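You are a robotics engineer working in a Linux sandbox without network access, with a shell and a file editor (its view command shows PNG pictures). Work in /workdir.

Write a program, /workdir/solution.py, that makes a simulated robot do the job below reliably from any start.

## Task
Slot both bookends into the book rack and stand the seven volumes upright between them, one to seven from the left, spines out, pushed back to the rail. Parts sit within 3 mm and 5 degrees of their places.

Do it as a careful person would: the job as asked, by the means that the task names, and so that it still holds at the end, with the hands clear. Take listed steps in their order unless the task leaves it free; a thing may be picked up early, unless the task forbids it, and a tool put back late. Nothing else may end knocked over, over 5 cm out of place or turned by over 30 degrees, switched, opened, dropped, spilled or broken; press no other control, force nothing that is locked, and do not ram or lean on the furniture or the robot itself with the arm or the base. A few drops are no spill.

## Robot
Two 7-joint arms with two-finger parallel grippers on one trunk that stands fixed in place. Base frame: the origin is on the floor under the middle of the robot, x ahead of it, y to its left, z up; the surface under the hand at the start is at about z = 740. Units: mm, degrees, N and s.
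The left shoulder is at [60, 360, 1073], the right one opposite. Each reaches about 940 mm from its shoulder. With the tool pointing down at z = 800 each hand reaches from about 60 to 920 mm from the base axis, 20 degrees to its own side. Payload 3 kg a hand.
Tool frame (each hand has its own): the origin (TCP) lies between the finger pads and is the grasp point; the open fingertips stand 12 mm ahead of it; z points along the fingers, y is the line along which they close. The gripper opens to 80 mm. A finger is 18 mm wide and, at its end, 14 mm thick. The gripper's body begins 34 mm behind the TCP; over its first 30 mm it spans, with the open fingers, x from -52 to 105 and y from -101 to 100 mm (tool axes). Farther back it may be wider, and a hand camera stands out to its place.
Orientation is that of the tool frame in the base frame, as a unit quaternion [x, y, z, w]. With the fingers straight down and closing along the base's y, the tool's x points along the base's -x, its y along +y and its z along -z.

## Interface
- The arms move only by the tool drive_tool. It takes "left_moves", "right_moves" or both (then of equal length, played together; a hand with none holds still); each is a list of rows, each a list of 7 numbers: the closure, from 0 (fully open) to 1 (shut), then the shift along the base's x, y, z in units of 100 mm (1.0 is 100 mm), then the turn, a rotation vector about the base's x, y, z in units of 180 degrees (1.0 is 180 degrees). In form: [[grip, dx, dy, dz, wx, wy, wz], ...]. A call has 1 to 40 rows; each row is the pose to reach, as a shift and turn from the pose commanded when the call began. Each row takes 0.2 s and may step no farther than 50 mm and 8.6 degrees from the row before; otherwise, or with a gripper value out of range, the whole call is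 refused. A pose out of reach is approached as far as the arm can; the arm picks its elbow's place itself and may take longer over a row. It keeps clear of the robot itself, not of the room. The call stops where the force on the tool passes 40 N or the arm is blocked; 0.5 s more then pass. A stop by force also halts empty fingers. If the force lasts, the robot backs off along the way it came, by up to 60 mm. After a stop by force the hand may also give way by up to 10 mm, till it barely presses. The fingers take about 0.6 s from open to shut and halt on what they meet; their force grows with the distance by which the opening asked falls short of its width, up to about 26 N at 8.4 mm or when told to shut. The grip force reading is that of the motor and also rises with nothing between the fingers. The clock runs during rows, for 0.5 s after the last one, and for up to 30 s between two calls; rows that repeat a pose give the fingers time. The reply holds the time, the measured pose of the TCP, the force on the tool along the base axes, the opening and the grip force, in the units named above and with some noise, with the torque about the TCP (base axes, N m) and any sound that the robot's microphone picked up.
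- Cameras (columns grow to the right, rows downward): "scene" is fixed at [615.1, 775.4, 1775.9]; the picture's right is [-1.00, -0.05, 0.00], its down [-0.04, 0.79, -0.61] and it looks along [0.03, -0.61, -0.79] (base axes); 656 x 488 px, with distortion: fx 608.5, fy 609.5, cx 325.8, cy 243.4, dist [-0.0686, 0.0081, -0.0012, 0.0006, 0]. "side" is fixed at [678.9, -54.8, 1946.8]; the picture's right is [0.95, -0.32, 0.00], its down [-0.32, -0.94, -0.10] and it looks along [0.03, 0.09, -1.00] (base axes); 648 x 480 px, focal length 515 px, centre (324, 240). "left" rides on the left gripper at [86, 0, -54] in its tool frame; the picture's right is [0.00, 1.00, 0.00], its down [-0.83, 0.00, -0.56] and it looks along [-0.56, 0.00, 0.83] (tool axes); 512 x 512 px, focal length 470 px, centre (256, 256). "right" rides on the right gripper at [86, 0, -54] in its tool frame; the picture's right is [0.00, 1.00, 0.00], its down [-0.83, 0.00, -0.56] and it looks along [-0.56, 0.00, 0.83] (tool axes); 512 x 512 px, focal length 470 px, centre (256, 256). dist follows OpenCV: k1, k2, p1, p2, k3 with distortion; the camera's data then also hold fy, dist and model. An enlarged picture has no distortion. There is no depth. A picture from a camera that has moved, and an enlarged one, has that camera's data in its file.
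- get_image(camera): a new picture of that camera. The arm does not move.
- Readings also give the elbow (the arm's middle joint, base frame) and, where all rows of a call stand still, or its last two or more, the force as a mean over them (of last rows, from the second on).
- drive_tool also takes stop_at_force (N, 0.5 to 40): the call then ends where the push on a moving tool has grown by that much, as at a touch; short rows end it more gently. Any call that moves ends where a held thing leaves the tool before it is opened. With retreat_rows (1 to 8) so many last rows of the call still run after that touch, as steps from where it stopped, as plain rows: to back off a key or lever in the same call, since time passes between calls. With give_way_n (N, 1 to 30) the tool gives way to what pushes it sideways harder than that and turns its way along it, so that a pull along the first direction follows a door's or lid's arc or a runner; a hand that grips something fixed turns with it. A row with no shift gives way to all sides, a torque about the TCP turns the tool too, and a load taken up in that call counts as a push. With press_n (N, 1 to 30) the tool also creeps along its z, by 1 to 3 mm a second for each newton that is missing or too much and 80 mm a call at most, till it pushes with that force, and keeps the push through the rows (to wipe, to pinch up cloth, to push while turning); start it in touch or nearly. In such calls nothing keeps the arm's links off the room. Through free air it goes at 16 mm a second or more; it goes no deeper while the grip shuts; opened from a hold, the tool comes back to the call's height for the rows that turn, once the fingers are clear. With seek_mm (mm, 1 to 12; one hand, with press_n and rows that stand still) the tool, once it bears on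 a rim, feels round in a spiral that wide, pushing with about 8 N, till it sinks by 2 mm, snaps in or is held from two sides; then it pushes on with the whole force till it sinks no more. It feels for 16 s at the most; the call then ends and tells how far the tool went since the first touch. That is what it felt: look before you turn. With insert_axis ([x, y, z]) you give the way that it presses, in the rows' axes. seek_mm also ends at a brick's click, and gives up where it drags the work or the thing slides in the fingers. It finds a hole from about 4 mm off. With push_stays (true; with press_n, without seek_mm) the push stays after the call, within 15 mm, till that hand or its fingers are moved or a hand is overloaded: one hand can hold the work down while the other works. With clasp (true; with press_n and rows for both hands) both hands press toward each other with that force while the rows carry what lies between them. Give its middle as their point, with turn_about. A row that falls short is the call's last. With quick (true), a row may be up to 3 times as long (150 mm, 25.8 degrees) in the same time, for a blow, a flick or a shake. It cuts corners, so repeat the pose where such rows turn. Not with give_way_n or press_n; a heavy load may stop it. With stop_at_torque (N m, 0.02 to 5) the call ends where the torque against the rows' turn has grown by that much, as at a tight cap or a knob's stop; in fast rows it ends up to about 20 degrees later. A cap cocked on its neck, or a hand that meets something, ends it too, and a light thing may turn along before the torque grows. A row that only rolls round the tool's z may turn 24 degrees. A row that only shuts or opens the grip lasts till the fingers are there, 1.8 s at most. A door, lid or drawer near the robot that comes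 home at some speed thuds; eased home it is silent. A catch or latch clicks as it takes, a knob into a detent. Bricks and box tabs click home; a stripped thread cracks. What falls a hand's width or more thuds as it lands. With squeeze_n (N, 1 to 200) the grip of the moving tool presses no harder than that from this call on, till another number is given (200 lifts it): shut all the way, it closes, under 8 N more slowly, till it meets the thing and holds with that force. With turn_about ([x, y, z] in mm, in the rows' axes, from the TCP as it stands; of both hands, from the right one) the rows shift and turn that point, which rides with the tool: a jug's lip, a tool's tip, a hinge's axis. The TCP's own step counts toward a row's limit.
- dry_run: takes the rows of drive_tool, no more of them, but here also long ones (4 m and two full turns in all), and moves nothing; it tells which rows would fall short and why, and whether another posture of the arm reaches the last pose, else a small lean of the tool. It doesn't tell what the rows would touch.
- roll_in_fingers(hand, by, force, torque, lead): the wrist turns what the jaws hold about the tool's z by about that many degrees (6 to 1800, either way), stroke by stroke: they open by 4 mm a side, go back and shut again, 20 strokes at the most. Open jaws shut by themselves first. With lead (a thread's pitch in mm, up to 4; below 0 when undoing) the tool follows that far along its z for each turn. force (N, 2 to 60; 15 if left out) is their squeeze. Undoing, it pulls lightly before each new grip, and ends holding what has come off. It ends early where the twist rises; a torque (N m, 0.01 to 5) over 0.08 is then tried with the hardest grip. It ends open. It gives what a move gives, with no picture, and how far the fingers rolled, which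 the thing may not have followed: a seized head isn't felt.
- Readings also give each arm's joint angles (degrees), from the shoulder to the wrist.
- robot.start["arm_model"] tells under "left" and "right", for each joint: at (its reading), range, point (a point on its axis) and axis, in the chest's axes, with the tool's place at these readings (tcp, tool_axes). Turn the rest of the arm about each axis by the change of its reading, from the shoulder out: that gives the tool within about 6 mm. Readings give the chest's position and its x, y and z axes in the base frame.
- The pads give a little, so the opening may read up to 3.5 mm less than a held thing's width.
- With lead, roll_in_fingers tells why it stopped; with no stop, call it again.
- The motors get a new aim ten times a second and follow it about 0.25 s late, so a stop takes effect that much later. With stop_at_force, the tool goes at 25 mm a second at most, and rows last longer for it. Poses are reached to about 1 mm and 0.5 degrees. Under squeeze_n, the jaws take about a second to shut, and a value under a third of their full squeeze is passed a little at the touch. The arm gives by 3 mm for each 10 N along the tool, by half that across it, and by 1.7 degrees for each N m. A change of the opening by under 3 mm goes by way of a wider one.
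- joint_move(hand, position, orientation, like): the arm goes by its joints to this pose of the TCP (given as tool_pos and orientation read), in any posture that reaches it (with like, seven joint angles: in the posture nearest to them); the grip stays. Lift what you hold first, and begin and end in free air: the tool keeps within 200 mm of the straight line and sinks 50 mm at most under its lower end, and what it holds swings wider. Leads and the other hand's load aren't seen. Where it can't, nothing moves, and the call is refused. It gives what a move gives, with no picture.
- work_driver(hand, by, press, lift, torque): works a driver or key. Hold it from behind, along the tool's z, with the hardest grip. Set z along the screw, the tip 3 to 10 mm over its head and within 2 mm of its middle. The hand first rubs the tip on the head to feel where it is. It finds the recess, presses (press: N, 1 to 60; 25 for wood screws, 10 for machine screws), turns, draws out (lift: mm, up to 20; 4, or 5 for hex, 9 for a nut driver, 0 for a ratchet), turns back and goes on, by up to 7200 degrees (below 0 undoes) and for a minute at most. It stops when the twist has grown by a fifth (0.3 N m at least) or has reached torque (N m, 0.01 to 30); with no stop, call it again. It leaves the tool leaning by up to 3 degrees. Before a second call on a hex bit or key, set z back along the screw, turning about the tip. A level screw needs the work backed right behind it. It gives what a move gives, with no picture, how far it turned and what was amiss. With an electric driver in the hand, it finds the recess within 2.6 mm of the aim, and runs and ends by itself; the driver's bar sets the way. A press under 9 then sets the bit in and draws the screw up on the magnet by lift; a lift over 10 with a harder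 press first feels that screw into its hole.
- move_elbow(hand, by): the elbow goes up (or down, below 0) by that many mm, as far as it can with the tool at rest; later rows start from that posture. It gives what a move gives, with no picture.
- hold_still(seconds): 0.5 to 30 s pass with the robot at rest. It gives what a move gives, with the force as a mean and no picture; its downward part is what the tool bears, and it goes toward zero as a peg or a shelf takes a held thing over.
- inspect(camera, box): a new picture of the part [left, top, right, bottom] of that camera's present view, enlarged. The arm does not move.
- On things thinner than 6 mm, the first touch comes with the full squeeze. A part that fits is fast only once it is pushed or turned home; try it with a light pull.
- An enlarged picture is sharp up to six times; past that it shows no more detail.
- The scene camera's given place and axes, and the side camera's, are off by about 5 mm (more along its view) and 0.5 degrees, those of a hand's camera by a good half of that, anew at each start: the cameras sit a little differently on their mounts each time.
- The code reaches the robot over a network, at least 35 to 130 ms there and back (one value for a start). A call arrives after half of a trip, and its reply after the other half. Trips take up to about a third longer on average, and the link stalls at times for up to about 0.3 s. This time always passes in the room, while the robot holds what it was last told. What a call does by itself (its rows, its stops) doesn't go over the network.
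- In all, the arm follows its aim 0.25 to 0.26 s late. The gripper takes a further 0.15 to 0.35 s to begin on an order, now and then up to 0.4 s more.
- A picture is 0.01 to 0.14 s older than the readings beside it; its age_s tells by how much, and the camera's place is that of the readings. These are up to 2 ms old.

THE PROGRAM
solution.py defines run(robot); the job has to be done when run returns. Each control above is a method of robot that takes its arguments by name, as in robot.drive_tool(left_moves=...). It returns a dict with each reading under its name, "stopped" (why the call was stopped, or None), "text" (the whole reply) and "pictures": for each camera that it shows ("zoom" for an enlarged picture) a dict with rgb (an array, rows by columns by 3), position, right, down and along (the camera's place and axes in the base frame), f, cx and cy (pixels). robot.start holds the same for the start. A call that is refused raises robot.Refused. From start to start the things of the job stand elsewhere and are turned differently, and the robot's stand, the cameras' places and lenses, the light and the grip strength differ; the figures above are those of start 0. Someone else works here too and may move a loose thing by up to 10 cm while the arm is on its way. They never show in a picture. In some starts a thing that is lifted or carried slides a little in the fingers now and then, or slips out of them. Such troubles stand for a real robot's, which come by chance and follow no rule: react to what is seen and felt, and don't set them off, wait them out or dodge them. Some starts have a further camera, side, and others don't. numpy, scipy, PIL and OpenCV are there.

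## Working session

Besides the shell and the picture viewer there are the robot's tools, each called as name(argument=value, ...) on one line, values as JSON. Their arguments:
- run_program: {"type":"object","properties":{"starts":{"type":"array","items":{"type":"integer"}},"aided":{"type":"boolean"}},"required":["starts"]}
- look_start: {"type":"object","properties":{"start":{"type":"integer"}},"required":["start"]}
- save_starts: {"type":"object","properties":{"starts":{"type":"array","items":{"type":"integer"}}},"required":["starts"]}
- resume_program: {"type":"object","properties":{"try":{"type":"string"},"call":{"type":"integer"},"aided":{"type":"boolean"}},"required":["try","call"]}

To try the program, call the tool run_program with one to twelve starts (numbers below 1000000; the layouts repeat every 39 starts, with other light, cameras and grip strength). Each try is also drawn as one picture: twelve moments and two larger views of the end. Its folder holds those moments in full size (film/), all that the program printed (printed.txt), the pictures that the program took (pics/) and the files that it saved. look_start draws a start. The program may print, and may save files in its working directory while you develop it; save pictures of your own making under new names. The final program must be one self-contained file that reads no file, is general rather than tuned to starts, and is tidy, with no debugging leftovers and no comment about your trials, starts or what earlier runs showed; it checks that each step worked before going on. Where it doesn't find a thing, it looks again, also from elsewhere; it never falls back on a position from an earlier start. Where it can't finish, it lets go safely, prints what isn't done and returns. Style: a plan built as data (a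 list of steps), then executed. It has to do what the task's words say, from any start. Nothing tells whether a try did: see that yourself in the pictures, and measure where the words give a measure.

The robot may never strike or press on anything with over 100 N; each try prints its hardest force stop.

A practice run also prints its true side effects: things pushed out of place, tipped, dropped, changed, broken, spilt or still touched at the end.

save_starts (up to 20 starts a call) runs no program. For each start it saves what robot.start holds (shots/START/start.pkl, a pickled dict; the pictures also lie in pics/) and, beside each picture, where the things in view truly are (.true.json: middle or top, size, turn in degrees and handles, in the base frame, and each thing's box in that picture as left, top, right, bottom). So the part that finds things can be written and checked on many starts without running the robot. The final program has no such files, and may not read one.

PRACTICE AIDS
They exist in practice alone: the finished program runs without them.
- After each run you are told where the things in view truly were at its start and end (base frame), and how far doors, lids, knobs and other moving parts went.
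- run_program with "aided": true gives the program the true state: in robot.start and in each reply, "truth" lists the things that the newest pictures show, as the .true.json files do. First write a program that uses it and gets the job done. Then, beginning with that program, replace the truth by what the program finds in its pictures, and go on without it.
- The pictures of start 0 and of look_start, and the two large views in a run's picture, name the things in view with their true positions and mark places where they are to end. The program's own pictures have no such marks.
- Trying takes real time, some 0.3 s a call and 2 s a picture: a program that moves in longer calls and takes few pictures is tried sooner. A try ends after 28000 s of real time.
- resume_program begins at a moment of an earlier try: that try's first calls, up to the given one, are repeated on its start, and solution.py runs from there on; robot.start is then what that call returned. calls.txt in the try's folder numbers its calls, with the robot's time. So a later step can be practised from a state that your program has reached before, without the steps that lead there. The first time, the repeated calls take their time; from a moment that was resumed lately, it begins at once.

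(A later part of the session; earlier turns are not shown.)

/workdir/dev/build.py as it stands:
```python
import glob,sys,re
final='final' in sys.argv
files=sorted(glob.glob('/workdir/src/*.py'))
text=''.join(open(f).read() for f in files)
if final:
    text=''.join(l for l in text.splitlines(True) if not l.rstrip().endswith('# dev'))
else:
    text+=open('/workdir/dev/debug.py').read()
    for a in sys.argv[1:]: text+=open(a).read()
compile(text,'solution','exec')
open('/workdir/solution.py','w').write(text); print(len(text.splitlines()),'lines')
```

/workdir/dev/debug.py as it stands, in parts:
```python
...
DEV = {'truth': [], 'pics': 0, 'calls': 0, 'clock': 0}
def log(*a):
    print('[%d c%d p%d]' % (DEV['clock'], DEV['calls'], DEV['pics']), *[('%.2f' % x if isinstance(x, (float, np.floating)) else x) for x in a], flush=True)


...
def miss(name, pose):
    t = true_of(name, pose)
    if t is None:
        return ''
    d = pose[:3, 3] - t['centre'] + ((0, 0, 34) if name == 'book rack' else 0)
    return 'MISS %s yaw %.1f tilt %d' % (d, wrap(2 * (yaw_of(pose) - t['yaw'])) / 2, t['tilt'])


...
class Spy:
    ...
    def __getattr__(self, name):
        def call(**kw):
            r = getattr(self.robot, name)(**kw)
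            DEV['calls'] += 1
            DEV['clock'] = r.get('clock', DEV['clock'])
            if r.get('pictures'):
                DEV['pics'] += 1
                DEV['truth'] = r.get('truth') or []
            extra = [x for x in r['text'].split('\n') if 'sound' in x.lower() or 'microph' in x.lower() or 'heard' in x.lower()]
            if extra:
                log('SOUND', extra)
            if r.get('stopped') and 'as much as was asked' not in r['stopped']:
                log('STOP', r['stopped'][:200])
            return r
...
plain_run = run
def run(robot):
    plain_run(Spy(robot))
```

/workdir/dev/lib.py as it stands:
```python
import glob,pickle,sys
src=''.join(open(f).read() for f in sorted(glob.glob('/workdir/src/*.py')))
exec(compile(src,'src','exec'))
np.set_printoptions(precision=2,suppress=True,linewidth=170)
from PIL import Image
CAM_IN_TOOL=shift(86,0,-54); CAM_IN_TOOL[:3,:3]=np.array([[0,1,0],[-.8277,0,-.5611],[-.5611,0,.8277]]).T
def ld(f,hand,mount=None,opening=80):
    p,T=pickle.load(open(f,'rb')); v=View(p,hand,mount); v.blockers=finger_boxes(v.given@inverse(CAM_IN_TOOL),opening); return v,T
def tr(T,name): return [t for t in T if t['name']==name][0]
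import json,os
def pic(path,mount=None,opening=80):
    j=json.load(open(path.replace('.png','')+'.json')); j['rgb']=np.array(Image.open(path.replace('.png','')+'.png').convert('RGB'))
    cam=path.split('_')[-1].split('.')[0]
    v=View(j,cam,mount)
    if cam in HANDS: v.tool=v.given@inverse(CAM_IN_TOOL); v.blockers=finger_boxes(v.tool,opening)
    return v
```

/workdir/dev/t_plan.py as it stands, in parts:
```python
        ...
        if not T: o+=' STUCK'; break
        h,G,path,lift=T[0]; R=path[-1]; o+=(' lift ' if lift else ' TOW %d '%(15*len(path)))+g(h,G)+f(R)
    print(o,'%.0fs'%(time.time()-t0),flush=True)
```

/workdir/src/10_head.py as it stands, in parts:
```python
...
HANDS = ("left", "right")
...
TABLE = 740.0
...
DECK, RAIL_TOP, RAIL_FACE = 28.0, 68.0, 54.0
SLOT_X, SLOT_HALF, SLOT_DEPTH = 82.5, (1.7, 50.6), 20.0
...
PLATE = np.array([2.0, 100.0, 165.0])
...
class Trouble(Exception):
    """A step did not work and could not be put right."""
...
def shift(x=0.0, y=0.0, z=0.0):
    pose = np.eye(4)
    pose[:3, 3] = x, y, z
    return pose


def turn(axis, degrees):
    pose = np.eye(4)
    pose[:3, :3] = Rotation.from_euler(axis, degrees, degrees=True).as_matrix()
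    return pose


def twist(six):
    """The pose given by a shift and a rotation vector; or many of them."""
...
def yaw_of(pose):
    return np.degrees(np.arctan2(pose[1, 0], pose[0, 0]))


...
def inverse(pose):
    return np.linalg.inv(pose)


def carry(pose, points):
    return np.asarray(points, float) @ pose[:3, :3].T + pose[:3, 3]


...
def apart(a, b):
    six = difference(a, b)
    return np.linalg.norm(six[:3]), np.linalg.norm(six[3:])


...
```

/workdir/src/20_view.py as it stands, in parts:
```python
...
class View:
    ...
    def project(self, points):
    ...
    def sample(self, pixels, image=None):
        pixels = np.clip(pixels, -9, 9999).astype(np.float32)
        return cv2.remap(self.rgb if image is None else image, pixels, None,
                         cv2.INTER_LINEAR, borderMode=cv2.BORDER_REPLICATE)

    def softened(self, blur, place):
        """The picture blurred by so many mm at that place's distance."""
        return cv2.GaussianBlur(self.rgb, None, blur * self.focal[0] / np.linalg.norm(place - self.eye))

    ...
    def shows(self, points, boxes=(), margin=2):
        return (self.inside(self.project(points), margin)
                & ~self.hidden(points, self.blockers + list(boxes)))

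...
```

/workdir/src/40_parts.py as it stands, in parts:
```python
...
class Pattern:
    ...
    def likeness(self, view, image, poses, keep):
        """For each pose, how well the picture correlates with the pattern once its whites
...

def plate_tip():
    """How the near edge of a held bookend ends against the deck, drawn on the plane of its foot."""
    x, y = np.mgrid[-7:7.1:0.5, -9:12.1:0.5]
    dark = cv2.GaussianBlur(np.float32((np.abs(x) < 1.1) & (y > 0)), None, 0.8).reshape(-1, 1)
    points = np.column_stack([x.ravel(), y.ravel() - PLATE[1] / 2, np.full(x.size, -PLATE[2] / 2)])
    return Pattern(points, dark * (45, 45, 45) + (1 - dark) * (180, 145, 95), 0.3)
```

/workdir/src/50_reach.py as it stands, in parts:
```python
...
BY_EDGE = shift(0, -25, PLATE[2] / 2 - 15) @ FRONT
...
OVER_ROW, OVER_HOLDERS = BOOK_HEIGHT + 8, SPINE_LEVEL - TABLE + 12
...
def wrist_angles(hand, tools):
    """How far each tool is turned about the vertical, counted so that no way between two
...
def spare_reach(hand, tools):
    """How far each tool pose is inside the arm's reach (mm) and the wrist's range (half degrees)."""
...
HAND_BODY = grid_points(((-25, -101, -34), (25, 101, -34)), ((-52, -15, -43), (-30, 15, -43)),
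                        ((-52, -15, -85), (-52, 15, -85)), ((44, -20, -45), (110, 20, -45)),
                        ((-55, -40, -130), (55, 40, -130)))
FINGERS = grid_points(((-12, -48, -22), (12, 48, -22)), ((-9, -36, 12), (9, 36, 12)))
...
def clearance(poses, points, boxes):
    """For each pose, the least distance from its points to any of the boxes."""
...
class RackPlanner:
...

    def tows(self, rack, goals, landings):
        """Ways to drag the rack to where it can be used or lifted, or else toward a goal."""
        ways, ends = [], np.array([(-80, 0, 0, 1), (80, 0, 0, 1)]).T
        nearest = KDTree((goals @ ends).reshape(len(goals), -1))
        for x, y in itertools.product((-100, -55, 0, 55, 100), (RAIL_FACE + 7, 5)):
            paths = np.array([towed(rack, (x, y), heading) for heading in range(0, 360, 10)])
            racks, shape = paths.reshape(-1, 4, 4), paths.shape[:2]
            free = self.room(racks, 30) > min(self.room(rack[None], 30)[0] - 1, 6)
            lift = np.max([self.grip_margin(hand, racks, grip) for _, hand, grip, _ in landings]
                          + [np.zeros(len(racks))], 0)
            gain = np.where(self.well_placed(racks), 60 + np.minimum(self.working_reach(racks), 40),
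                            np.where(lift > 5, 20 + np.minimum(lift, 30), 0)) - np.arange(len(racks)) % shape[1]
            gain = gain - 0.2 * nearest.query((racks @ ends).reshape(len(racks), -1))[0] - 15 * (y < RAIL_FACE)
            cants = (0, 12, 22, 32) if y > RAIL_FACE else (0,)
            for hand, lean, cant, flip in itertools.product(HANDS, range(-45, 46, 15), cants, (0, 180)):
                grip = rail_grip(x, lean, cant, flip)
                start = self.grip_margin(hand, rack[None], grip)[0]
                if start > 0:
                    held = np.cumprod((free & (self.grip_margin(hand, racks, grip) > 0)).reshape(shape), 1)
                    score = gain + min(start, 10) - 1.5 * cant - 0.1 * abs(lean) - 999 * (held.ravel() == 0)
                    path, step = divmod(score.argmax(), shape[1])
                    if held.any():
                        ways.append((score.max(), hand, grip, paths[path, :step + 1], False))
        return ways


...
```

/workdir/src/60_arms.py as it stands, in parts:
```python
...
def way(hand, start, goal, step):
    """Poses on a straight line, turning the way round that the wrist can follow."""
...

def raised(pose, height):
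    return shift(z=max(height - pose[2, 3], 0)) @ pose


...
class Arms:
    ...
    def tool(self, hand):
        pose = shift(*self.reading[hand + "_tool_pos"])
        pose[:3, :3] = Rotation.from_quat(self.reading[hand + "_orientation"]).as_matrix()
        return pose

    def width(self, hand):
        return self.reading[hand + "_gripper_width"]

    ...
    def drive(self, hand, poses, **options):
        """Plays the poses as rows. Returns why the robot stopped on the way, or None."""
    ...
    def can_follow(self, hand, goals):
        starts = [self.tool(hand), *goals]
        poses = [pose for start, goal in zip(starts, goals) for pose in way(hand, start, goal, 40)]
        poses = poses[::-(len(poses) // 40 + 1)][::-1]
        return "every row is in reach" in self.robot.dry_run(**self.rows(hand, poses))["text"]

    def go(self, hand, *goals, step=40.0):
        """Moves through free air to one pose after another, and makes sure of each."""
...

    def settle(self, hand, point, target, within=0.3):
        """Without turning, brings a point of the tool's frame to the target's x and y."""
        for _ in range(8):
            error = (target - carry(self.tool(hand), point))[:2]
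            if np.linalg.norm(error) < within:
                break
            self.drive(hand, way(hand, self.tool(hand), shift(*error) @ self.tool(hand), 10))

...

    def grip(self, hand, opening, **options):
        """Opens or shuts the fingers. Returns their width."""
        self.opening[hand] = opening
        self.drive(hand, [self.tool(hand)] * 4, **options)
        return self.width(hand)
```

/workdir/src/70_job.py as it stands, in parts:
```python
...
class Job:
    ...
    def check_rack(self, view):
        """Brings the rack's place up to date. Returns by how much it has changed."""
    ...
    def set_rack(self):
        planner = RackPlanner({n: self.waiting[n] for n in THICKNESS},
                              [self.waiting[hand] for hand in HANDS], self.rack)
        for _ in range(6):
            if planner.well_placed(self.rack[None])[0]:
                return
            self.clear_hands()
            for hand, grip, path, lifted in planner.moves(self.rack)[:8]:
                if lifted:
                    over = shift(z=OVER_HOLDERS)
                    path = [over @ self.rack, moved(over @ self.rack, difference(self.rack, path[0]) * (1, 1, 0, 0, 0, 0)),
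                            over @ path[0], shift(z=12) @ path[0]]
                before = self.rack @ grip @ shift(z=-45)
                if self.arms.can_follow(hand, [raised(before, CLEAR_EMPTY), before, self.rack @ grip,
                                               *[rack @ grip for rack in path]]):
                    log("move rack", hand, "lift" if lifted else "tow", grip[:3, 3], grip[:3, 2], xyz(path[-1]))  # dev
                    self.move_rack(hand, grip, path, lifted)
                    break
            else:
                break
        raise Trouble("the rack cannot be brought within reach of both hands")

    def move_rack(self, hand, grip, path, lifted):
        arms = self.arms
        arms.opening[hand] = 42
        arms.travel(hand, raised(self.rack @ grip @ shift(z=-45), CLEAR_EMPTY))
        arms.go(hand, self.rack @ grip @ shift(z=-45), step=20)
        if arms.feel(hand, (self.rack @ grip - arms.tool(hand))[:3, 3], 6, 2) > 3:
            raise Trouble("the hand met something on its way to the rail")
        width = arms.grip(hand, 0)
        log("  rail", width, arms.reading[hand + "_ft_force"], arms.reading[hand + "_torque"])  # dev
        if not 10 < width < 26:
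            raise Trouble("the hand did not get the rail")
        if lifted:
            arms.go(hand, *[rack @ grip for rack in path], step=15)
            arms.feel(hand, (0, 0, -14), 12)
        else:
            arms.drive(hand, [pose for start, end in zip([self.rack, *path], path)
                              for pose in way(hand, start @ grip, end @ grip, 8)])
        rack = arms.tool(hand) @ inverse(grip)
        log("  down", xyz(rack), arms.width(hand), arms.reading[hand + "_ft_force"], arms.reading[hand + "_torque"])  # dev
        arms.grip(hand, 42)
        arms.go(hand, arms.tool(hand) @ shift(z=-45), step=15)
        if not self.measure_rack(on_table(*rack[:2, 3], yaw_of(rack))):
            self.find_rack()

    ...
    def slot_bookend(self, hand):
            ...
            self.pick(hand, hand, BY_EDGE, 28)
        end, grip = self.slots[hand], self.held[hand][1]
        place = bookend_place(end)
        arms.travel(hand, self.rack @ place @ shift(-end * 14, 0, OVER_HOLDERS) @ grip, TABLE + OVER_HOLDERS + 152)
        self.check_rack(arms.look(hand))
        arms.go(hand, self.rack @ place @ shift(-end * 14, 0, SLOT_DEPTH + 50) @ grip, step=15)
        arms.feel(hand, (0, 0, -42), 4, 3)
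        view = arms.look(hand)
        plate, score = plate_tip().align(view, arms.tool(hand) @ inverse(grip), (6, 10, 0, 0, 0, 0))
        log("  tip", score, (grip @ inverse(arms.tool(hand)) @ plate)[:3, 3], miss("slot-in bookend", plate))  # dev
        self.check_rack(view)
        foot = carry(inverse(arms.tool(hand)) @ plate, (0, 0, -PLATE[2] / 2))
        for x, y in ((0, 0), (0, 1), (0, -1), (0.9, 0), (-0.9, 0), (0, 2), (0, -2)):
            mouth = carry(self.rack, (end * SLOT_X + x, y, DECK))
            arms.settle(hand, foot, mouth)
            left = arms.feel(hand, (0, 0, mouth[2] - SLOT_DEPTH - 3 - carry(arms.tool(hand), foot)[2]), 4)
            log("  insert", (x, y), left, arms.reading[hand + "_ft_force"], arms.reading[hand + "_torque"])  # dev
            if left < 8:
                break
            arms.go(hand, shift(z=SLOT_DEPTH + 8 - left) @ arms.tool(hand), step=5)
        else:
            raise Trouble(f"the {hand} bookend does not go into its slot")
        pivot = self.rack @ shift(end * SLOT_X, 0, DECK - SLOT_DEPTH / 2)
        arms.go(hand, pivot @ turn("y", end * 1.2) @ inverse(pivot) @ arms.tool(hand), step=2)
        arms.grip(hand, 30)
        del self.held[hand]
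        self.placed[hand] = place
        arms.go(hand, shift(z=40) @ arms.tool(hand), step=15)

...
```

View /workdir/pics/a.png

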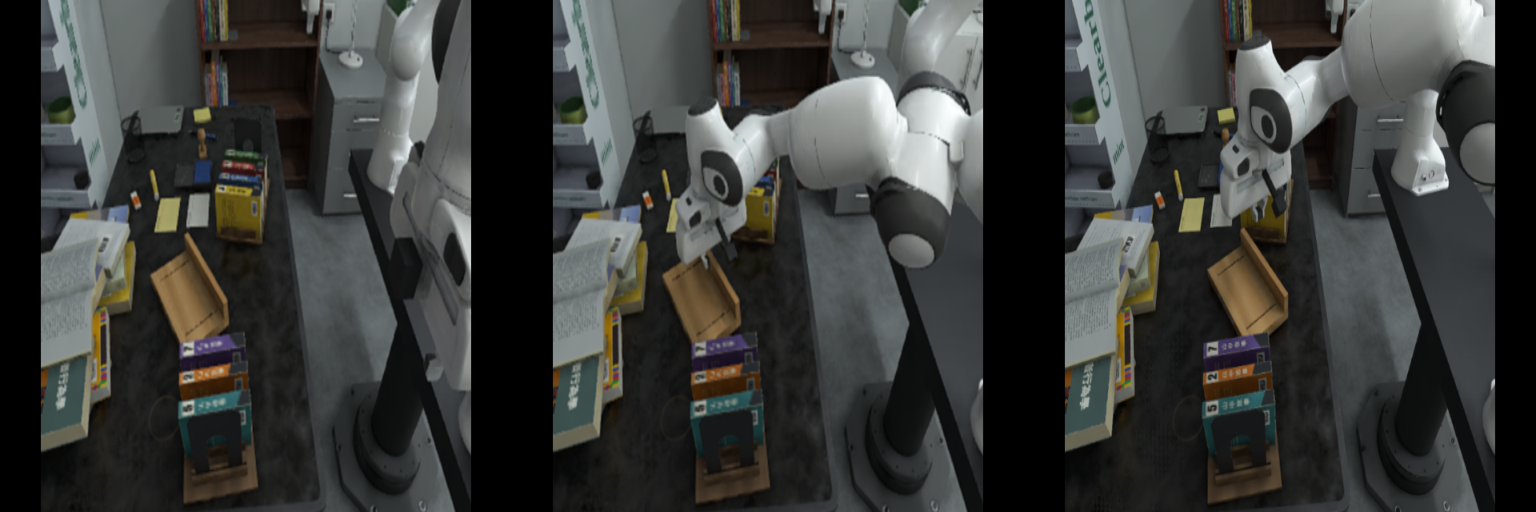

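```bash
cd /workdir; cat > dev/t_tip.py <<'E'
exec(open('/workdir/dev/lib.py').read())
v=pic('runs/012_start26/pics/090_left.png',np.array([-1,.9,-3.8,-.1,-.1,-.1]),2)
P=v.tool@inverse(BY_EDGE); pat=plate_tip()
for y in range(-6,16,2):
    q=P@shift(-.8,y); k=v.shows(carry(q,pat.points))
    print(y,k.mean(),pat.likeness(v,v.softened(.3,q[:3,3]),q[None],k),v.project(carry(q,[0,-50,-82.5])))
im=v.sample(v.project(carry(P@shift(-.8),pat.points))[None]).reshape(29,43,3)
Image.fromarray(cv2.resize(np.vstack([im,pat.colours.reshape(29,43,3)]).astype(np.uint8),None,fx=6,fy=6,interpolation=0)).save('pics/a.png')
E
python dev/t_tip.py
python - <<'E'
p='/workdir/dev/debug.py'; s=open(p).read()
s=s.replace('''    print('[%d c%d p%d]' % (DEV['clock'], DEV['calls'], DEV['pics']), *[('%.2f' % x if isinstance(x, (float, np.floating)) else x) for x in a], flush=True)''','''    with open('log.txt', 'a') as f:
        print('[%d c%d]' % (DEV['clock'], DEV['calls']), *[('%.2f' % x if isinstance(x, (float, np.floating)) else x) for x in a], file=f)''')
s=s.replace('''            extra = [''','''            with open('replies.txt', 'a') as f:
                hs = [h for h in HANDS if h + '_moves' in kw]
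                print(DEV['calls'], r.get('clock'), name, kw.get('camera', ''), *[(h[0], len(kw[h + '_moves']), r[h + '_tool_pos'], 'w', r[h + '_gripper_width'], r[h + '_grip_force'], 'F', r[h + '_ft_force'], 'T', r[h + '_torque']) for h in hs if h + '_tool_pos' in r], (r.get('stopped') or '')[:70], file=f)
                if r.get('pictures') and r.get('truth'):
                    import json
                    json.dump(r['truth'], open('truth_%d.json' % DEV['calls'], 'w'))
            extra = [''')
s=s.replace('''    plain_run(Spy(robot))''','''    plain_run(Spy(robot))
''')
open(p,'w').write(s)
E
```

```text
-6 1.0 [0.3] [260.76  93.36]
-4 1.0 [0.35] [260.73  98.05]
-2 1.0 [0.42] [260.7  102.69]
0 1.0 [0.5] [260.67 107.28]
2 1.0 [0.52] [260.64 111.82]
4 1.0 [0.53] [260.61 116.31]
6 1.0 [0.53] [260.58 120.75]
8 1.0 [0.55] [260.55 125.15]
10 1.0 [0.57] [260.52 129.49]
12 1.0 [0.59] [260.49 133.8 ]
14 1.0 [0.6] [260.46 138.05]
```

```bash
cd /workdir; python - <<'E'
p='/workdir/src/40_parts.py'; s=open(p).read()
s=s[:s.index('def plate_tip')]+'''def plate_tip(view, plate, cell=0.25):
    """How far the near corner of a held bookend's foot is from where its pose has it, across
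    and along, or None. The bookend has to hang edge-on in front of the deck."""
    xs, ys = np.arange(-7, 7.1, cell), np.arange(-16, 40, cell)
    grid = np.stack(np.broadcast_arrays(xs, ys[:, None] - PLATE[1] / 2, -PLATE[2] / 2), -1)
    red = view.sample(view.project(carry(plate, grid)))[..., 0]
    dark = np.clip(1 - red / np.maximum(np.median(red, 1, keepdims=True), 1), 0, 1)
    core = gaussian_filter1d(dark, 0.5 / cell, axis=1).max(1)
    full = np.median(core[-24:])
    clear = np.flatnonzero(gaussian_filter1d(core, 1) < full / 2)
    if full < 0.25 or not len(clear) or clear[-1] > len(ys) - 32:
        return None
    line = np.maximum(dark[clear[-1] + 6:clear[-1] + 26].mean(0) - full / 4, 0)
    return line @ xs / line.sum(), ys[clear[-1]] + cell / 2
'''
open(p,'w').write(s)
p='/workdir/src/70_job.py'; s=open(p).read()
old=s[s.index('        plate, score = plate_tip()'):s.index('        self.check_rack(view)\n        foot')]
new='''        tip = plate_tip(view, arms.tool(hand) @ inverse(grip))
        if tip is None:
            raise Trouble(f"the foot of the {hand} bookend is not to be seen")
        plate = arms.tool(hand) @ inverse(grip) @ shift(*tip)
        log("  tip", *tip, miss("slot-in bookend", plate))  # dev
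'''
s=s.replace(old,new); open(p,'w').write(s)
E
cat > dev/t_tip.py <<'E'
exec(open('/workdir/dev/lib.py').read())
for n in ('086','090'):
  v=pic(f'runs/012_start26/pics/{n}_left.png',np.array([-1,.9,-3.8,-.1,-.1,-.1]),2)
  print(plate_tip(v,v.tool@inverse(BY_EDGE)))
E
python dev/t_tip.py; python dev/build.py
```

```text
(np.float64(0.2847114474488913), np.float64(0.625))
(np.float64(0.253440684519047), np.float64(0.875))
1257 lines
```

run_program(starts=[26,1], aided=true)

```text
start 26: the program ran to its end; ended at 221 s after 154 calls; force stops 0; side effects: set bookend right is still touched; picture: runs/013_start26/film.png
truly, at the start (base frame, mm): book rack middle [697.0, -42.0, 774.0], turned -91.0 degrees; slot-in bookend middle [654.0, 330.0, 830.0], turned -81.0 degrees; teal volume middle [662.0, 279.0, 800.0], turned -81.0 degrees; orange volume middle [670.0, 231.0, 800.0], turned -81.0 degrees; purple volume middle [677.0, 183.0, 800.0], turned -81.0 degrees; yellow volume middle [607.0, -216.0, 800.0], turned -80.0 degrees; blue volume middle [616.0, -264.0, 800.0], turned -80.0 degrees; red volume middle [625.0, -312.0, 800.0], turned -80.0 degrees; green volume middle [634.0, -361.0, 800.0], turned -80.0 degrees; slot-in bookend middle [643.0, -411.0, 830.0], turned -80.0 degrees; small book holder middle [666.0, 255.0, 755.0], turned -81.0 degrees; long book holder middle [625.0, -312.0, 755.0], turned -80.0 degrees; book card middle [800.0, -305.0, 740.0]
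truly, at the end (base frame, mm): book rack middle [697.0, -42.0, 774.0], turned -91.0 degrees; slot-in bookend middle [698.0, 42.0, 830.0], turned -91.0 degrees; teal volume middle [662.0, 279.0, 800.0], turned -81.0 degrees; orange volume middle [670.0, 231.0, 800.0], turned -81.0 degrees; purple volume middle [677.0, 183.0, 800.0], turned -81.0 degrees; yellow volume middle [607.0, -216.0, 800.0], turned -80.0 degrees; blue volume middle [616.0, -264.0, 800.0], turned -80.0 degrees; red volume middle [625.0, -312.0, 800.0], turned -80.0 degrees; green volume middle [634.0, -361.0, 800.0], turned -80.0 degrees; slot-in bookend middle [687.0, -126.0, 855.0], turned -91.0 degrees; long book holder middle [625.0, -312.0, 755.0], turned -80.0 degrees; book card middle [800.0, -305.0, 740.0]; book card middle [910.0, -295.0, 740.0]; ink pad middle [830.0, -450.0, 748.0], turned -90.0 degrees; small book holder middle [666.0, 255.0, 755.0], turned -81.0 degrees
could not slot the right bookend the right bookend does not go into its slot

start 1: the program ran to its end; ended at 118 s after 64 calls; force stops 0; side effects: none; picture: runs/013_start1/film.png
truly, at the start (base frame, mm): book rack middle [805.0, 46.0, 774.0], turned 123.0 degrees; slot-in bookend middle [703.0, 384.0, 830.0], turned -85.0 degrees; teal volume middle [707.0, 333.0, 800.0], turned -85.0 degrees; orange volume middle [712.0, 284.0, 800.0], turned -85.0 degrees; purple volume middle [716.0, 236.0, 800.0], turned -85.0 degrees; yellow volume middle [650.0, -155.0, 800.0], turned -101.0 degrees; blue volume middle [640.0, -203.0, 800.0], turned -101.0 degrees; red volume middle [631.0, -251.0, 800.0], turned -101.0 degrees; green volume middle [621.0, -299.0, 800.0], turned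 -101.0 degrees; slot-in bookend middle [611.0, -349.0, 830.0], turned -101.0 degrees; long book holder middle [631.0, -251.0, 755.0], turned -101.0 degrees; book card middle [800.0, -255.0, 740.0]; small book holder middle [709.0, 309.0, 755.0], turned -85.0 degrees; ink pad middle [830.0, -400.0, 748.0], turned -90.0 degrees; book card middle [910.0, -245.0, 740.0]; rubber stamp middle [800.0, -500.0, 779.0], turned -82.0 degrees
truly, at the end (base frame, mm): book rack middle [705.0, 71.0, 774.0], turned 159.0 degrees; slot-in bookend middle [703.0, 384.0, 830.0], turned -85.0 degrees; teal volume middle [707.0, 333.0, 800.0], turned -85.0 degrees; orange volume middle [712.0, 284.0, 800.0], turned -85.0 degrees; purple volume middle [716.0, 236.0, 800.0], turned -85.0 degrees; yellow volume middle [650.0, -155.0, 800.0], turned -101.0 degrees; blue volume middle [640.0, -203.0, 800.0], turned -101.0 degrees; red volume middle [631.0, -251.0, 800.0], turned -101.0 degrees; green volume middle [621.0, -299.0, 800.0], turned -101.0 degrees; slot-in bookend middle [611.0, -349.0, 830.0], turned -101.0 degrees; long book holder middle [631.0, -251.0, 755.0], turned -101.0 degrees; small book holder middle [709.0, 309.0, 755.0], turned -85.0 degrees; book card middle [800.0, -255.0, 740.0]; book card middle [910.0, -245.0, 740.0]; psychology book cover middle [1112.0, -24.0, 797.0], turned to -0.0 degrees (shut 0.0, open 175.0); bookkeeping textbook cover middle [1105.0, -13.0, 769.0], turned to -0.0 degrees (shut 0.0, open 175.0)
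truly, parts that move: essay book cover turns from 0 (shut) to 175 (open) degrees: -0 at the start, -0 to -0 on the way, -0 at the end; psychology book cover turns from 0 (shut) to 175 (open) degrees: -0 at the start, -0 to -0 on the way, -0 at the end; open book front half turns from 0 (shut) to 190 (open) degrees: 200.8 at the start, 200.8 to 200.8 on the way, 200.8 at the end; open book front binding turns from -3 (shut) to 46 (open) degrees: 40.6 at the start, 40.6 to 40.6 on the way, 40.6 at the end; workbook cover turns from 0 (shut) to 175 (open) degrees: -0 at the start, -0 to -0 on the way, -0 at the end; open book back binding turns from -3 (shut) to 46 (open) degrees: 40.6 at the start, 40.6 to 40.6 on the way, 40.6 at the end; bookkeeping textbook cover turns from 0 (shut) to 175 (open) degrees: -0 at the start, -0 to -0 on the way, -0 at the end
could not set the rack within reach the left hand was stopped: stopped in row 15 (left hand): the held thing left the tool; the commanded pose is now the measured one
```

```bash
cd /workdir; tail -9 runs/013_start1/replies.txt; tail -5 runs/013_start1/log.txt; tail -22 runs/013_start26/log.txt; cat runs/013_start26/replies.txt | sed -n '108,128p' | cut -c1-150
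```

```text
56 98.6 drive_tool  ('l', 2, [753.7, 11.6, 965.1], 'w', 42.1, 0.1, 'F', [-0.8, -0.7, 0.3], 'T', [0.0, 0.01, 0.0]) 
57 99.6 drive_tool  ('l', 2, [752.8, 12.0, 964.3], 'w', 42.1, 0.0, 'F', [0.1, -0.6, 0.1], 'T', [0.0, 0.02, -0.02]) 
58 101.9 drive_tool  ('l', 8, [751.5, 13.0, 835.6], 'w', 42.1, 0.0, 'F', [0.0, -0.6, 0.7], 'T', [-0.02, 0.01, -0.01]) 
59 106.9 drive_tool  ('l', 22, [753.5, 10.7, 792.8], 'w', 42.1, 0.1, 'F', [-0.5, -0.6, 0.1], 'T', [-0.02, -0.01, 0.0]) 
60 109.0 drive_tool  ('l', 4, [753.9, 11.2, 792.9], 'w', 14.7, 30.4, 'F', [2.6, 0.2, 0.0], 'T', [-0.06, 0.09, -0.18]) 
61 111.8 drive_tool  ('l', 10, [753.2, 11.5, 915.3], 'w', 15.4, 29.8, 'F', [0.3, -0.8, -13.2], 'T', [-0.39, 0.51, -0.04]) 
62 114.0 drive_tool  ('l', 8, [659.0, 7.8, 920.4], 'w', 15.4, 30.0, 'F', [-0.7, -1.1, -12.6], 'T', [-0.34, 0.56, 0.01]) 
63 117.7 drive_tool  ('l', 26, [696.3, 20.1, 918.4], 'w', 0.0, 21.4, 'F', [0.3, -0.1, -1.5], 'T', [-0.01, 0.04, -0.02]) stopped in row 15 (left hand): the held thing left the tool; the comma
64 None get_image scene 
[81 c49] == set the rack within reach
[87 c54] move rack left lift [ 0. 61. 52.] [-0.  0. -1.] [710.  40. 752. -85.]
[109 c60]   rail 14.70 [2.6, 0.2, 0.0] [-0.06, 0.09, -0.18]
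[117 c63] SOUND ['heard: thud']
[117 c63] STOP stopped in row 15 (left hand): the held thing left the tool; the commanded pose is now the measured one
[77 c50] == set the rack within reach
[77 c50] == slot the left bookend
[85 c55] bookend left 26.44 MISS [0.4 0.  0.4] yaw -0.1 tilt 1
[97 c61]   pick left -0.60 1.90 [0.7, -1.4, -0.3] [-0.21, -0.04, 0.02]
[105 c66]   rack [ 0.1  0.2 -0.1] 1.00 MISS [-1.   0.5  0. ] yaw -0.1 tilt 0
[111 c70]   tip -0.89 0.38 MISS [ 0.7  0.3 -0.4] yaw -0.1 tilt 0
[111 c70]   rack [ 0.1 -0.6 -0.1] 0.98 MISS [-1.6  0.5  0. ] yaw -0.2 tilt 0
[116 c73]   insert (0, 0) 21.83 [0.4, 1.1, -0.7] [0.17, 0.06, -0.01]
[130 c83]   insert (0, 1) 3.27 [0.8, 0.3, -1.8] [0.06, 0.0, -0.02]
[134 c86] == slot the right bookend
[145 c93] bookend right 25.97 MISS [-0.4  1.9  0.4] yaw 0.3 tilt 1
[158 c100]   pick right -0.30 1.80 [-0.4, 1.4, 0.3] [0.18, 0.07, 0.02]
[165 c105]   rack [0.3 1.  0.2] 1.00 MISS [-0.6  0.2  0. ] yaw -0.0 tilt 0
[171 c108]   tip -0.40 6.62 MISS [ 7.1  0.4 -0. ] yaw -0.0 tilt 0
[171 c108]   rack [ 0.1 -0.3  0.1] 1.00 MISS [-0.9  0.1  0. ] yaw 0.1 tilt 0
[180 c117]   insert (0, 0) 23.08 [-0.1, 0.5, -2.0] [0.01, 0.05, -0.01]
[185 c121]   insert (0, 1) 23.18 [0.9, -1.1, -1.8] [-0.03, 0.06, -0.02]
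[190 c125]   insert (0, -1) 22.98 [0.1, 0.6, -1.5] [0.02, 0.07, -0.02]
[200 c135]   insert (0.9, 0) 22.88 [-0.6, -0.3, -2.5] [0.02, 0.05, -0.02]
[205 c139]   insert (-0.9, 0) 22.98 [0.2, -0.1, 0.2] [-0.02, 0.01, 0.04]
[209 c142]   insert (0, 2) 23.28 [-0.1, -0.4, -2.0] [-0.01, 0.03, 0.03]
[219 c152]   insert (0, -2) 22.78 [-0.7, -1.0, 1.0] [-0.04, 0.1, 0.04]
108 None get_image right 
109 172.3 drive_tool  ('r', 2, [663.5, -124.2, 924.5], 'w', 1.8, 23.1, 'F', [0.4, 0.0, -1.9], 'T', [0.04, 0.06, 0.02]) 
110 173.1 drive_tool  ('r', 1, [664.1, -123.2, 925.3], 'w', 1.8, 22.7, 'F', [-0.3, -0.8, -2.2], 'T', [-0.02, 0.03, 0.02]) 
111 173.9 drive_tool  ('r', 1, [664.4, -124.4, 924.2], 'w', 1.8, 23.2, 'F', [-0.2, 1.3, -1.3], 'T', [-0.01, 0.04, 0.01]) 
112 174.7 drive_tool  ('r', 1, [664.6, -123.3, 923.8], 'w', 1.8, 22.6, 'F', [0.0, -0.7, -1.4], 'T', [0.0, 0.05, 0.01]) 
113 175.5 drive_tool  ('r', 1, [664.5, -123.4, 923.9], 'w', 1.8, 22.6, 'F', [0.3, 0.6, -1.7], 'T', [0.01, 0.01, 0.0]) 
114 176.3 drive_tool  ('r', 1, [664.6, -124.5, 924.3], 'w', 1.8, 22.8, 'F', [0.6, 0.2, -1.8], 'T', [0.01, 0.05, -0.03]) 
115 177.2 drive_tool  ('r', 1, [664.4, -123.2, 924.6], 'w', 1.8, 22.7, 'F', [0.1, -0.8, -1.8], 'T', [-0.02, 0.03, 0.01]) 
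116 178.0 drive_tool  ('r', 1, [663.2, -123.3, 925.0], 'w', 1.8, 23.0, 'F', [0.3, -0.9, -2.0], 'T', [-0.01, 0.05, -0.01]) 
117 180.7 drive_tool  ('r', 31, [663.7, -123.7, 917.8], 'w', 1.8, 22.6, 'F', [-0.1, 0.5, -2.0], 'T', [0.01, 0.05, -0.01]) stopped in row 11 (right han
118 181.7 drive_tool  ('r', 2, [663.8, -123.7, 922.4], 'w', 1.8, 23.0, 'F', [0.0, 0.5, -2.1], 'T', [-0.03, 0.01, 0.02]) 
119 182.5 drive_tool  ('r', 1, [665.1, -123.5, 922.7], 'w', 1.8, 23.4, 'F', [-0.4, -0.3, -2.6], 'T', [0.03, 0.05, 0.01]) 
120 183.3 drive_tool  ('r', 1, [665.2, -123.6, 922.3], 'w', 1.8, 23.0, 'F', [-0.1, 0.1, -1.7], 'T', [0.03, 0.05, -0.03]) 
121 185.6 drive_tool  ('r', 28, [664.9, -123.5, 917.9], 'w', 1.8, 22.8, 'F', [0.9, -1.1, -1.8], 'T', [-0.03, 0.06, -0.02]) stopped in row 9 (right han
122 186.6 drive_tool  ('r', 2, [665.2, -123.9, 921.8], 'w', 1.8, 22.4, 'F', [0.5, 0.7, -2.2], 'T', [0.01, 0.08, -0.02]) 
123 187.4 drive_tool  ('r', 1, [662.4, -125.2, 921.8], 'w', 1.8, 23.0, 'F', [0.2, -0.3, -1.4], 'T', [0.0, 0.06, 0.0]) 
124 188.2 drive_tool  ('r', 1, [663.3, -124.9, 921.1], 'w', 1.8, 22.9, 'F', [-0.6, 0.3, -1.4], 'T', [-0.02, 0.05, 0.01]) 
125 190.4 drive_tool  ('r', 27, [663.0, -125.3, 917.7], 'w', 1.8, 23.2, 'F', [0.1, 0.6, -1.5], 'T', [0.02, 0.07, -0.02]) stopped in row 8 (right hand)
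126 191.6 drive_tool  ('r', 3, [662.3, -125.1, 922.2], 'w', 1.8, 23.3, 'F', [0.1, 1.2, -1.2], 'T', [-0.01, 0.03, -0.05]) 
127 192.4 drive_tool  ('r', 1, [664.9, -125.4, 922.0], 'w', 1.8, 22.6, 'F', [-0.2, -0.1, -1.3], 'T', [-0.01, 0.02, 0.02]) 
128 193.2 drive_tool  ('r', 1, [664.9, -125.5, 921.9], 'w', 1.8, 22.9, 'F', [0.5, 0.2, -0.8], 'T', [0.0, -0.01, 0.02]) 
```

```bash
cd /workdir; ls runs/013_start26/pics | grep png | tail -3; cat > dev/t_tip.py <<'E'
exec(open('/workdir/dev/lib.py').read())
fs=sorted(glob.glob('runs/013_start26/pics/*right.png'))[-1]
v=pic(fs,np.array([2.5,-2,2.2,.2,-.3,-.4]),2)
print(plate_tip(v,v.tool@inverse(BY_EDGE)))
Image.fromarray(np.hstack([v.rgb.astype(np.uint8),cv2.resize(v.rgb[60:188,192:320].astype(np.uint8),None,fx=4,fy=4)])).save('pics/a.png')
E
python dev/t_tip.py
```

```text
128_right.png
132_right.png
182_scene.png
(np.float64(-0.31458005292753977), np.float64(5.125))
```

View /workdir/pics/a.png

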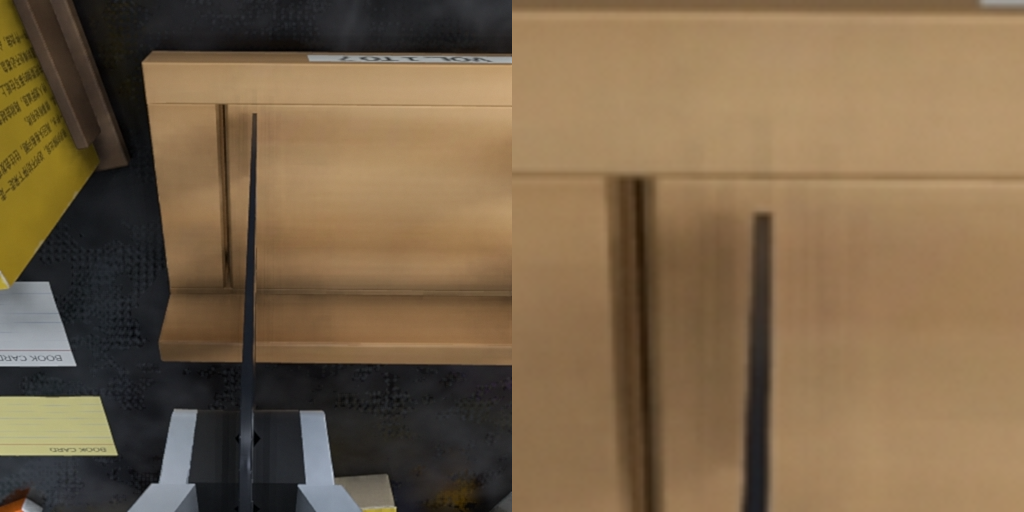

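```bash
cd /workdir; python - <<'E'
p='/workdir/src/40_parts.py'; s=open(p).read()
old=s[s.index("    core = gaussian_filter1d(dark"):]
new='''    core = gaussian_filter1d(dark, 0.5 / cell, axis=1).max(1)
    rise = gaussian_filter1d(np.minimum(core, 0.25), 0.5 / cell, order=1)[:-24] / cell
    tip = rise.argmax()
    if rise[tip] < 0.04 or np.median(core[tip:]) < 0.2:
        return None
    line = dark[tip + 4:tip + 24].mean(0)
    line = np.maximum(line - line.max() / 3, 0)
    return line @ xs / line.sum(), ys[tip]
'''
s=s.replace(old,new); open(p,'w').write(s)

p='/workdir/src/50_reach.py'; s=open(p).read()
old=s[s.index("    def tows(self"):s.index("        ways, ends = [], np.array")]
new='''    def carried(self, hand, grip, rack, goal):
        """The rack's poses from lifting to just over the goal: as low as may be, turned where there is most room."""
        spin = wrist_angles(hand, goal @ grip)[0] - wrist_angles(hand, rack @ grip)[0]
        yaws, routes = yaw_of(rack) + np.linspace(0, spin, 2 + int(abs(spin) // 7)), []
        for offset in itertools.product(range(-100, 101, 20), range(-60, 61, 10)):
            spot = goal[:2, 3] + offset
            route = twist([(*place, TABLE, 0, 0, yaw) for place, yaw in (
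                *zip(np.linspace(rack[:2, 3], spot, 12), itertools.repeat(yaws[0])),
                *zip(itertools.repeat(spot), yaws[1:-1]),
                *zip(np.linspace(spot, goal[:2, 3], 6), itertools.repeat(yaws[-1])))])
            room = np.clip(self.room(route, 35), 0, 20)
            score = room.min() + room.mean() - 0.03 * np.hypot(*offset)
            score += 5 * min(spare_reach(hand, shift(z=OVER_HOLDERS / 2) @ route @ grip).min() - 4, 0)
            routes.append((score, room.min(), route))
        _, room, route = max(routes, key=lambda route: route[0])
        low = clearance(shift(z=15) @ route @ grip, np.vstack([HAND_BODY, FINGERS]), self.tall).min() > 7
        return shift(z=OVER_HOLDERS if room < 5 else 15 if low else 50) @ route

'''+old
s=s.replace(old,new); open(p,'w').write(s)

p='/workdir/src/60_arms.py'; s=open(p).read()
s=s.replace('''def raised(pose''','''def route(hand, poses, step):
    """The ways from each of the poses to the next."""
    return [pose for start, goal in zip(poses, poses[1:]) if max(apart(start, goal)) > 0.1
            for pose in way(hand, start, goal, step)]


def raised(pose''')
s=s.replace('''        starts = [self.tool(hand), *goals]
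        poses = [pose for start, goal in zip(starts, goals) for pose in way(hand, start, goal, 40)]
''','''        poses = route(hand, [self.tool(hand), *goals], 40)
''')
old=s[s.index("    def settle"):s.index("    def grip(")]
new='''    def settle(self, hand, point, target, within=0.4):
        """Without turning, brings a point of the tool's frame to the target's x and y."""
        for _ in range(6):
            error = (target - carry(self.tool(hand), point))[:2]
            if np.linalg.norm(error) < within:
                break
            error *= 1 if np.linalg.norm(error) > 1.5 else 0.6
            self.drive(hand, way(hand, self.tool(hand), shift(*error) @ self.tool(hand), 10))

    def feel(self, hand, goal, force, step=1.0):
        """Moves to a pose, or by an offset, until the hand meets something. Returns the way left."""
        start = self.tool(hand)
        goal = goal if np.ndim(goal) == 2 else shift(*goal) @ start
        self.drive(hand, way(hand, start, goal, step), stop_at_force=force)
        return float((goal - self.tool(hand))[:3, 3] @ (goal - start)[:3, 3] / apart(start, goal)[0])

'''
s=s.replace(old,new); open(p,'w').write(s)

p='/workdir/src/70_job.py'; s=open(p).read()
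old=s[s.index("                if lifted:\n                    over"):s.index("                before = self.rack")]
s=s.replace(old,'''                if lifted:
                    path = planner.carried(hand, grip, self.rack, path[0])
''')
old=s[s.index("        if lifted:\n            arms.go(hand, *[rack"):s.index("        rack = arms.tool(hand) @ inverse(grip)\n")]
s=s.replace(old,'''        level = arms.tool(hand)[2, 3]
        arms.drive(hand, route(hand, [rack @ grip for rack in (self.rack, *path)], 16 if lifted else 8))
        if lifted and arms.width(hand) > 5:
            arms.feel(hand, (0, 0, level - 2 - arms.tool(hand)[2, 3]), 12, 2)
''')
old=s[s.index("        foot = carry(inverse(arms.tool(hand)) @ plate"):s.index("        pivot = self.rack")]
s=s.replace(old,'''        corner = np.array([0, -PLATE[1] / 2, -PLATE[2] / 2])
        grip = inverse(plate) @ arms.tool(hand)

        def corner_at(x, y, z, pitch):
            return (self.rack @ shift(end * SLOT_X + x, y - SLOT_HALF[1], DECK + z)
                    @ turn("x", pitch) @ shift(*-corner) @ grip)

        for x in (0, 1.2, -1.2, 2.4, -2.4):
            arms.go(hand, corner_at(x, 6, 6, 4), step=8)
            arms.settle(hand, carry(inverse(grip), corner), carry(corner_at(x, 6, 6, 4) @ inverse(grip), corner), 0.6)
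            left = arms.feel(hand, (0, 0, -10.5), 4)
            if left < 2:
                arms.feel(hand, corner_at(x, -1.5, -4.5, 4), 5)
                arms.feel(hand, corner_at(x, -2.5, -5.5, 0), 5)
                left = arms.feel(hand, (0, 0, 2.5 - SLOT_DEPTH), 4)
            depth = DECK - carry(inverse(self.rack) @ arms.tool(hand) @ inverse(grip), corner)[2]
            log("  insert", x, left, depth, arms.reading[hand + "_ft_force"], arms.reading[hand + "_torque"])  # dev
            if depth > SLOT_DEPTH - 6:
                break
            arms.go(hand, shift(z=depth + 8) @ arms.tool(hand), step=5)
        else:
            raise Trouble(f"the {hand} bookend does not go into its slot")
''')
open(p,'w').write(s)
E
cat > dev/t_tip.py <<'E'
exec(open('/workdir/dev/lib.py').read())
for f,m in (('013_start26/pics/132_right',[2.5,-2,2.2,.2,-.3,-.4]),('013_start26/pics/128_right',[2.5,-2,2.2,.2,-.3,-.4]),('012_start26/pics/090_left',[-1,.9,-3.8,-.1,-.1,-.1])):
  v=pic('runs/'+f+'.png',np.array(m),2); print(plate_tip(v,v.tool@inverse(BY_EDGE)))
E
python dev/t_tip.py
sed -i 's/h,G,path,lift=T\[0\]; R=path\[-1\];/h,G,path,lift=T[0]; o+=" h%d"%(P.carried(h,G,R,path[0])[0,2,3]-740) if lift else ""; R=path[-1];/' dev/t_plan.py; python dev/t_plan.py 0 1 2 3 4 8 9 10 11 13 15 17 18 19 21 22 24 25 27 29 36 37 38 | cut -c1-130; python dev/build.py
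```

```text
(np.float64(-0.38928101609939636), np.float64(0.0))
(np.float64(-0.4289514030812089), np.float64(0.0))
(np.float64(0.25724908198982943), np.float64(0.5))
 0 ( 796   62   36) h15 lift l x0 axis [0. 0.]( 700   60  -80) OK reach 51 room 29 5s
 1 ( 805   46  123) h15 lift l x0 axis [-0.  0.]( 710   40  -85) OK reach 49 room 46 6s
 2 ( 781  -63  118) h15 lift r x0 axis [0. 0.]( 700  -35  -89) OK reach 50 room 28 8s
 3 ( 752  -52   79) h50 lift r x0 axis [0. 0.]( 700  -35  -89) OK reach 50 room 31 7s
 4 ( 805   61 -174) h50 lift r x0 axis [-0.39  0.  ]( 710   25  -89) OK reach 52 room 72 5s
 8 ( 760   68  150) h50 lift l x0 axis [-0.39  0.  ]( 670   70  -95) OK reach 48 room 25 2s
 9 ( 616   15  135) h15 lift l x0 axis [0. 0.]( 620   15  -89) OK reach 125 room 46 8s
10 ( 716  -90 -123) OK reach 16 room 32 0s
11 ( 813  -41  152) h125 lift r x0 axis [-0.21  0.  ]( 720  -25  -89) OK reach 41 room 18 3s
13 ( 751   82  -43) h15 lift l x0 axis [0. 0.]( 700   50  -85) OK reach 51 room 39 10s
15 ( 657  -51 -177) OK reach 17 room 32 0s
17 ( 435  -12   -3) h15 lift l x0 axis [0. 0.]( 430  -10  -89) OK reach 154 room 31 11s
18 ( 776  -69  146) h50 lift r x0 axis [0. 0.]( 680  -70  -95) OK reach 51 room 27 4s
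19 ( 856  -11   53) h15 lift r x0 axis [0.39 0.  ]( 660  -35  -85) OK reach 73 room 26 8s
21 ( 799  -79  163) h50 lift r x0 axis [-0.  0.]( 700  -55 -100) OK reach 51 room 30 10s
22 ( 829   -6  100) h125 lift r x0 axis [0.21 0.  ]( 690  -50  -95) OK reach 56 room 30 4s
24 ( 805  -54 -124) h50 lift r x0 axis [-0.39  0.  ]( 700  -35  -89) OK reach 50 room 30 7s
25 ( 717   88 -168) h15 lift l x0 axis [0. 0.]( 690   70  -80) OK reach 52 room 28 12s
27 ( 820    7 -173) h125 lift r x0 axis [-0.39  0.  ]( 680  -30  -80) OK reach 55 room 25 5s
29 ( 820  -20  117) h15 lift r x0 axis [-0.  0.]( 710  -30 -100) OK reach 58 room 48 7s
36 ( 756  -26 -163) h15 lift r x0 axis [-0.  0.]( 710  -30 -100) OK reach 58 room 55 11s
37 ( 724  -51   87) h50 lift r x0 axis [0. 0.]( 700  -45  -95) OK reach 51 room 35 3s
38 ( 860  -77 -177) h15 lift r x0 axis [-0.39  0.  ]( 700  -45  -95) OK reach 51 room 29 4s
1290 lines
```

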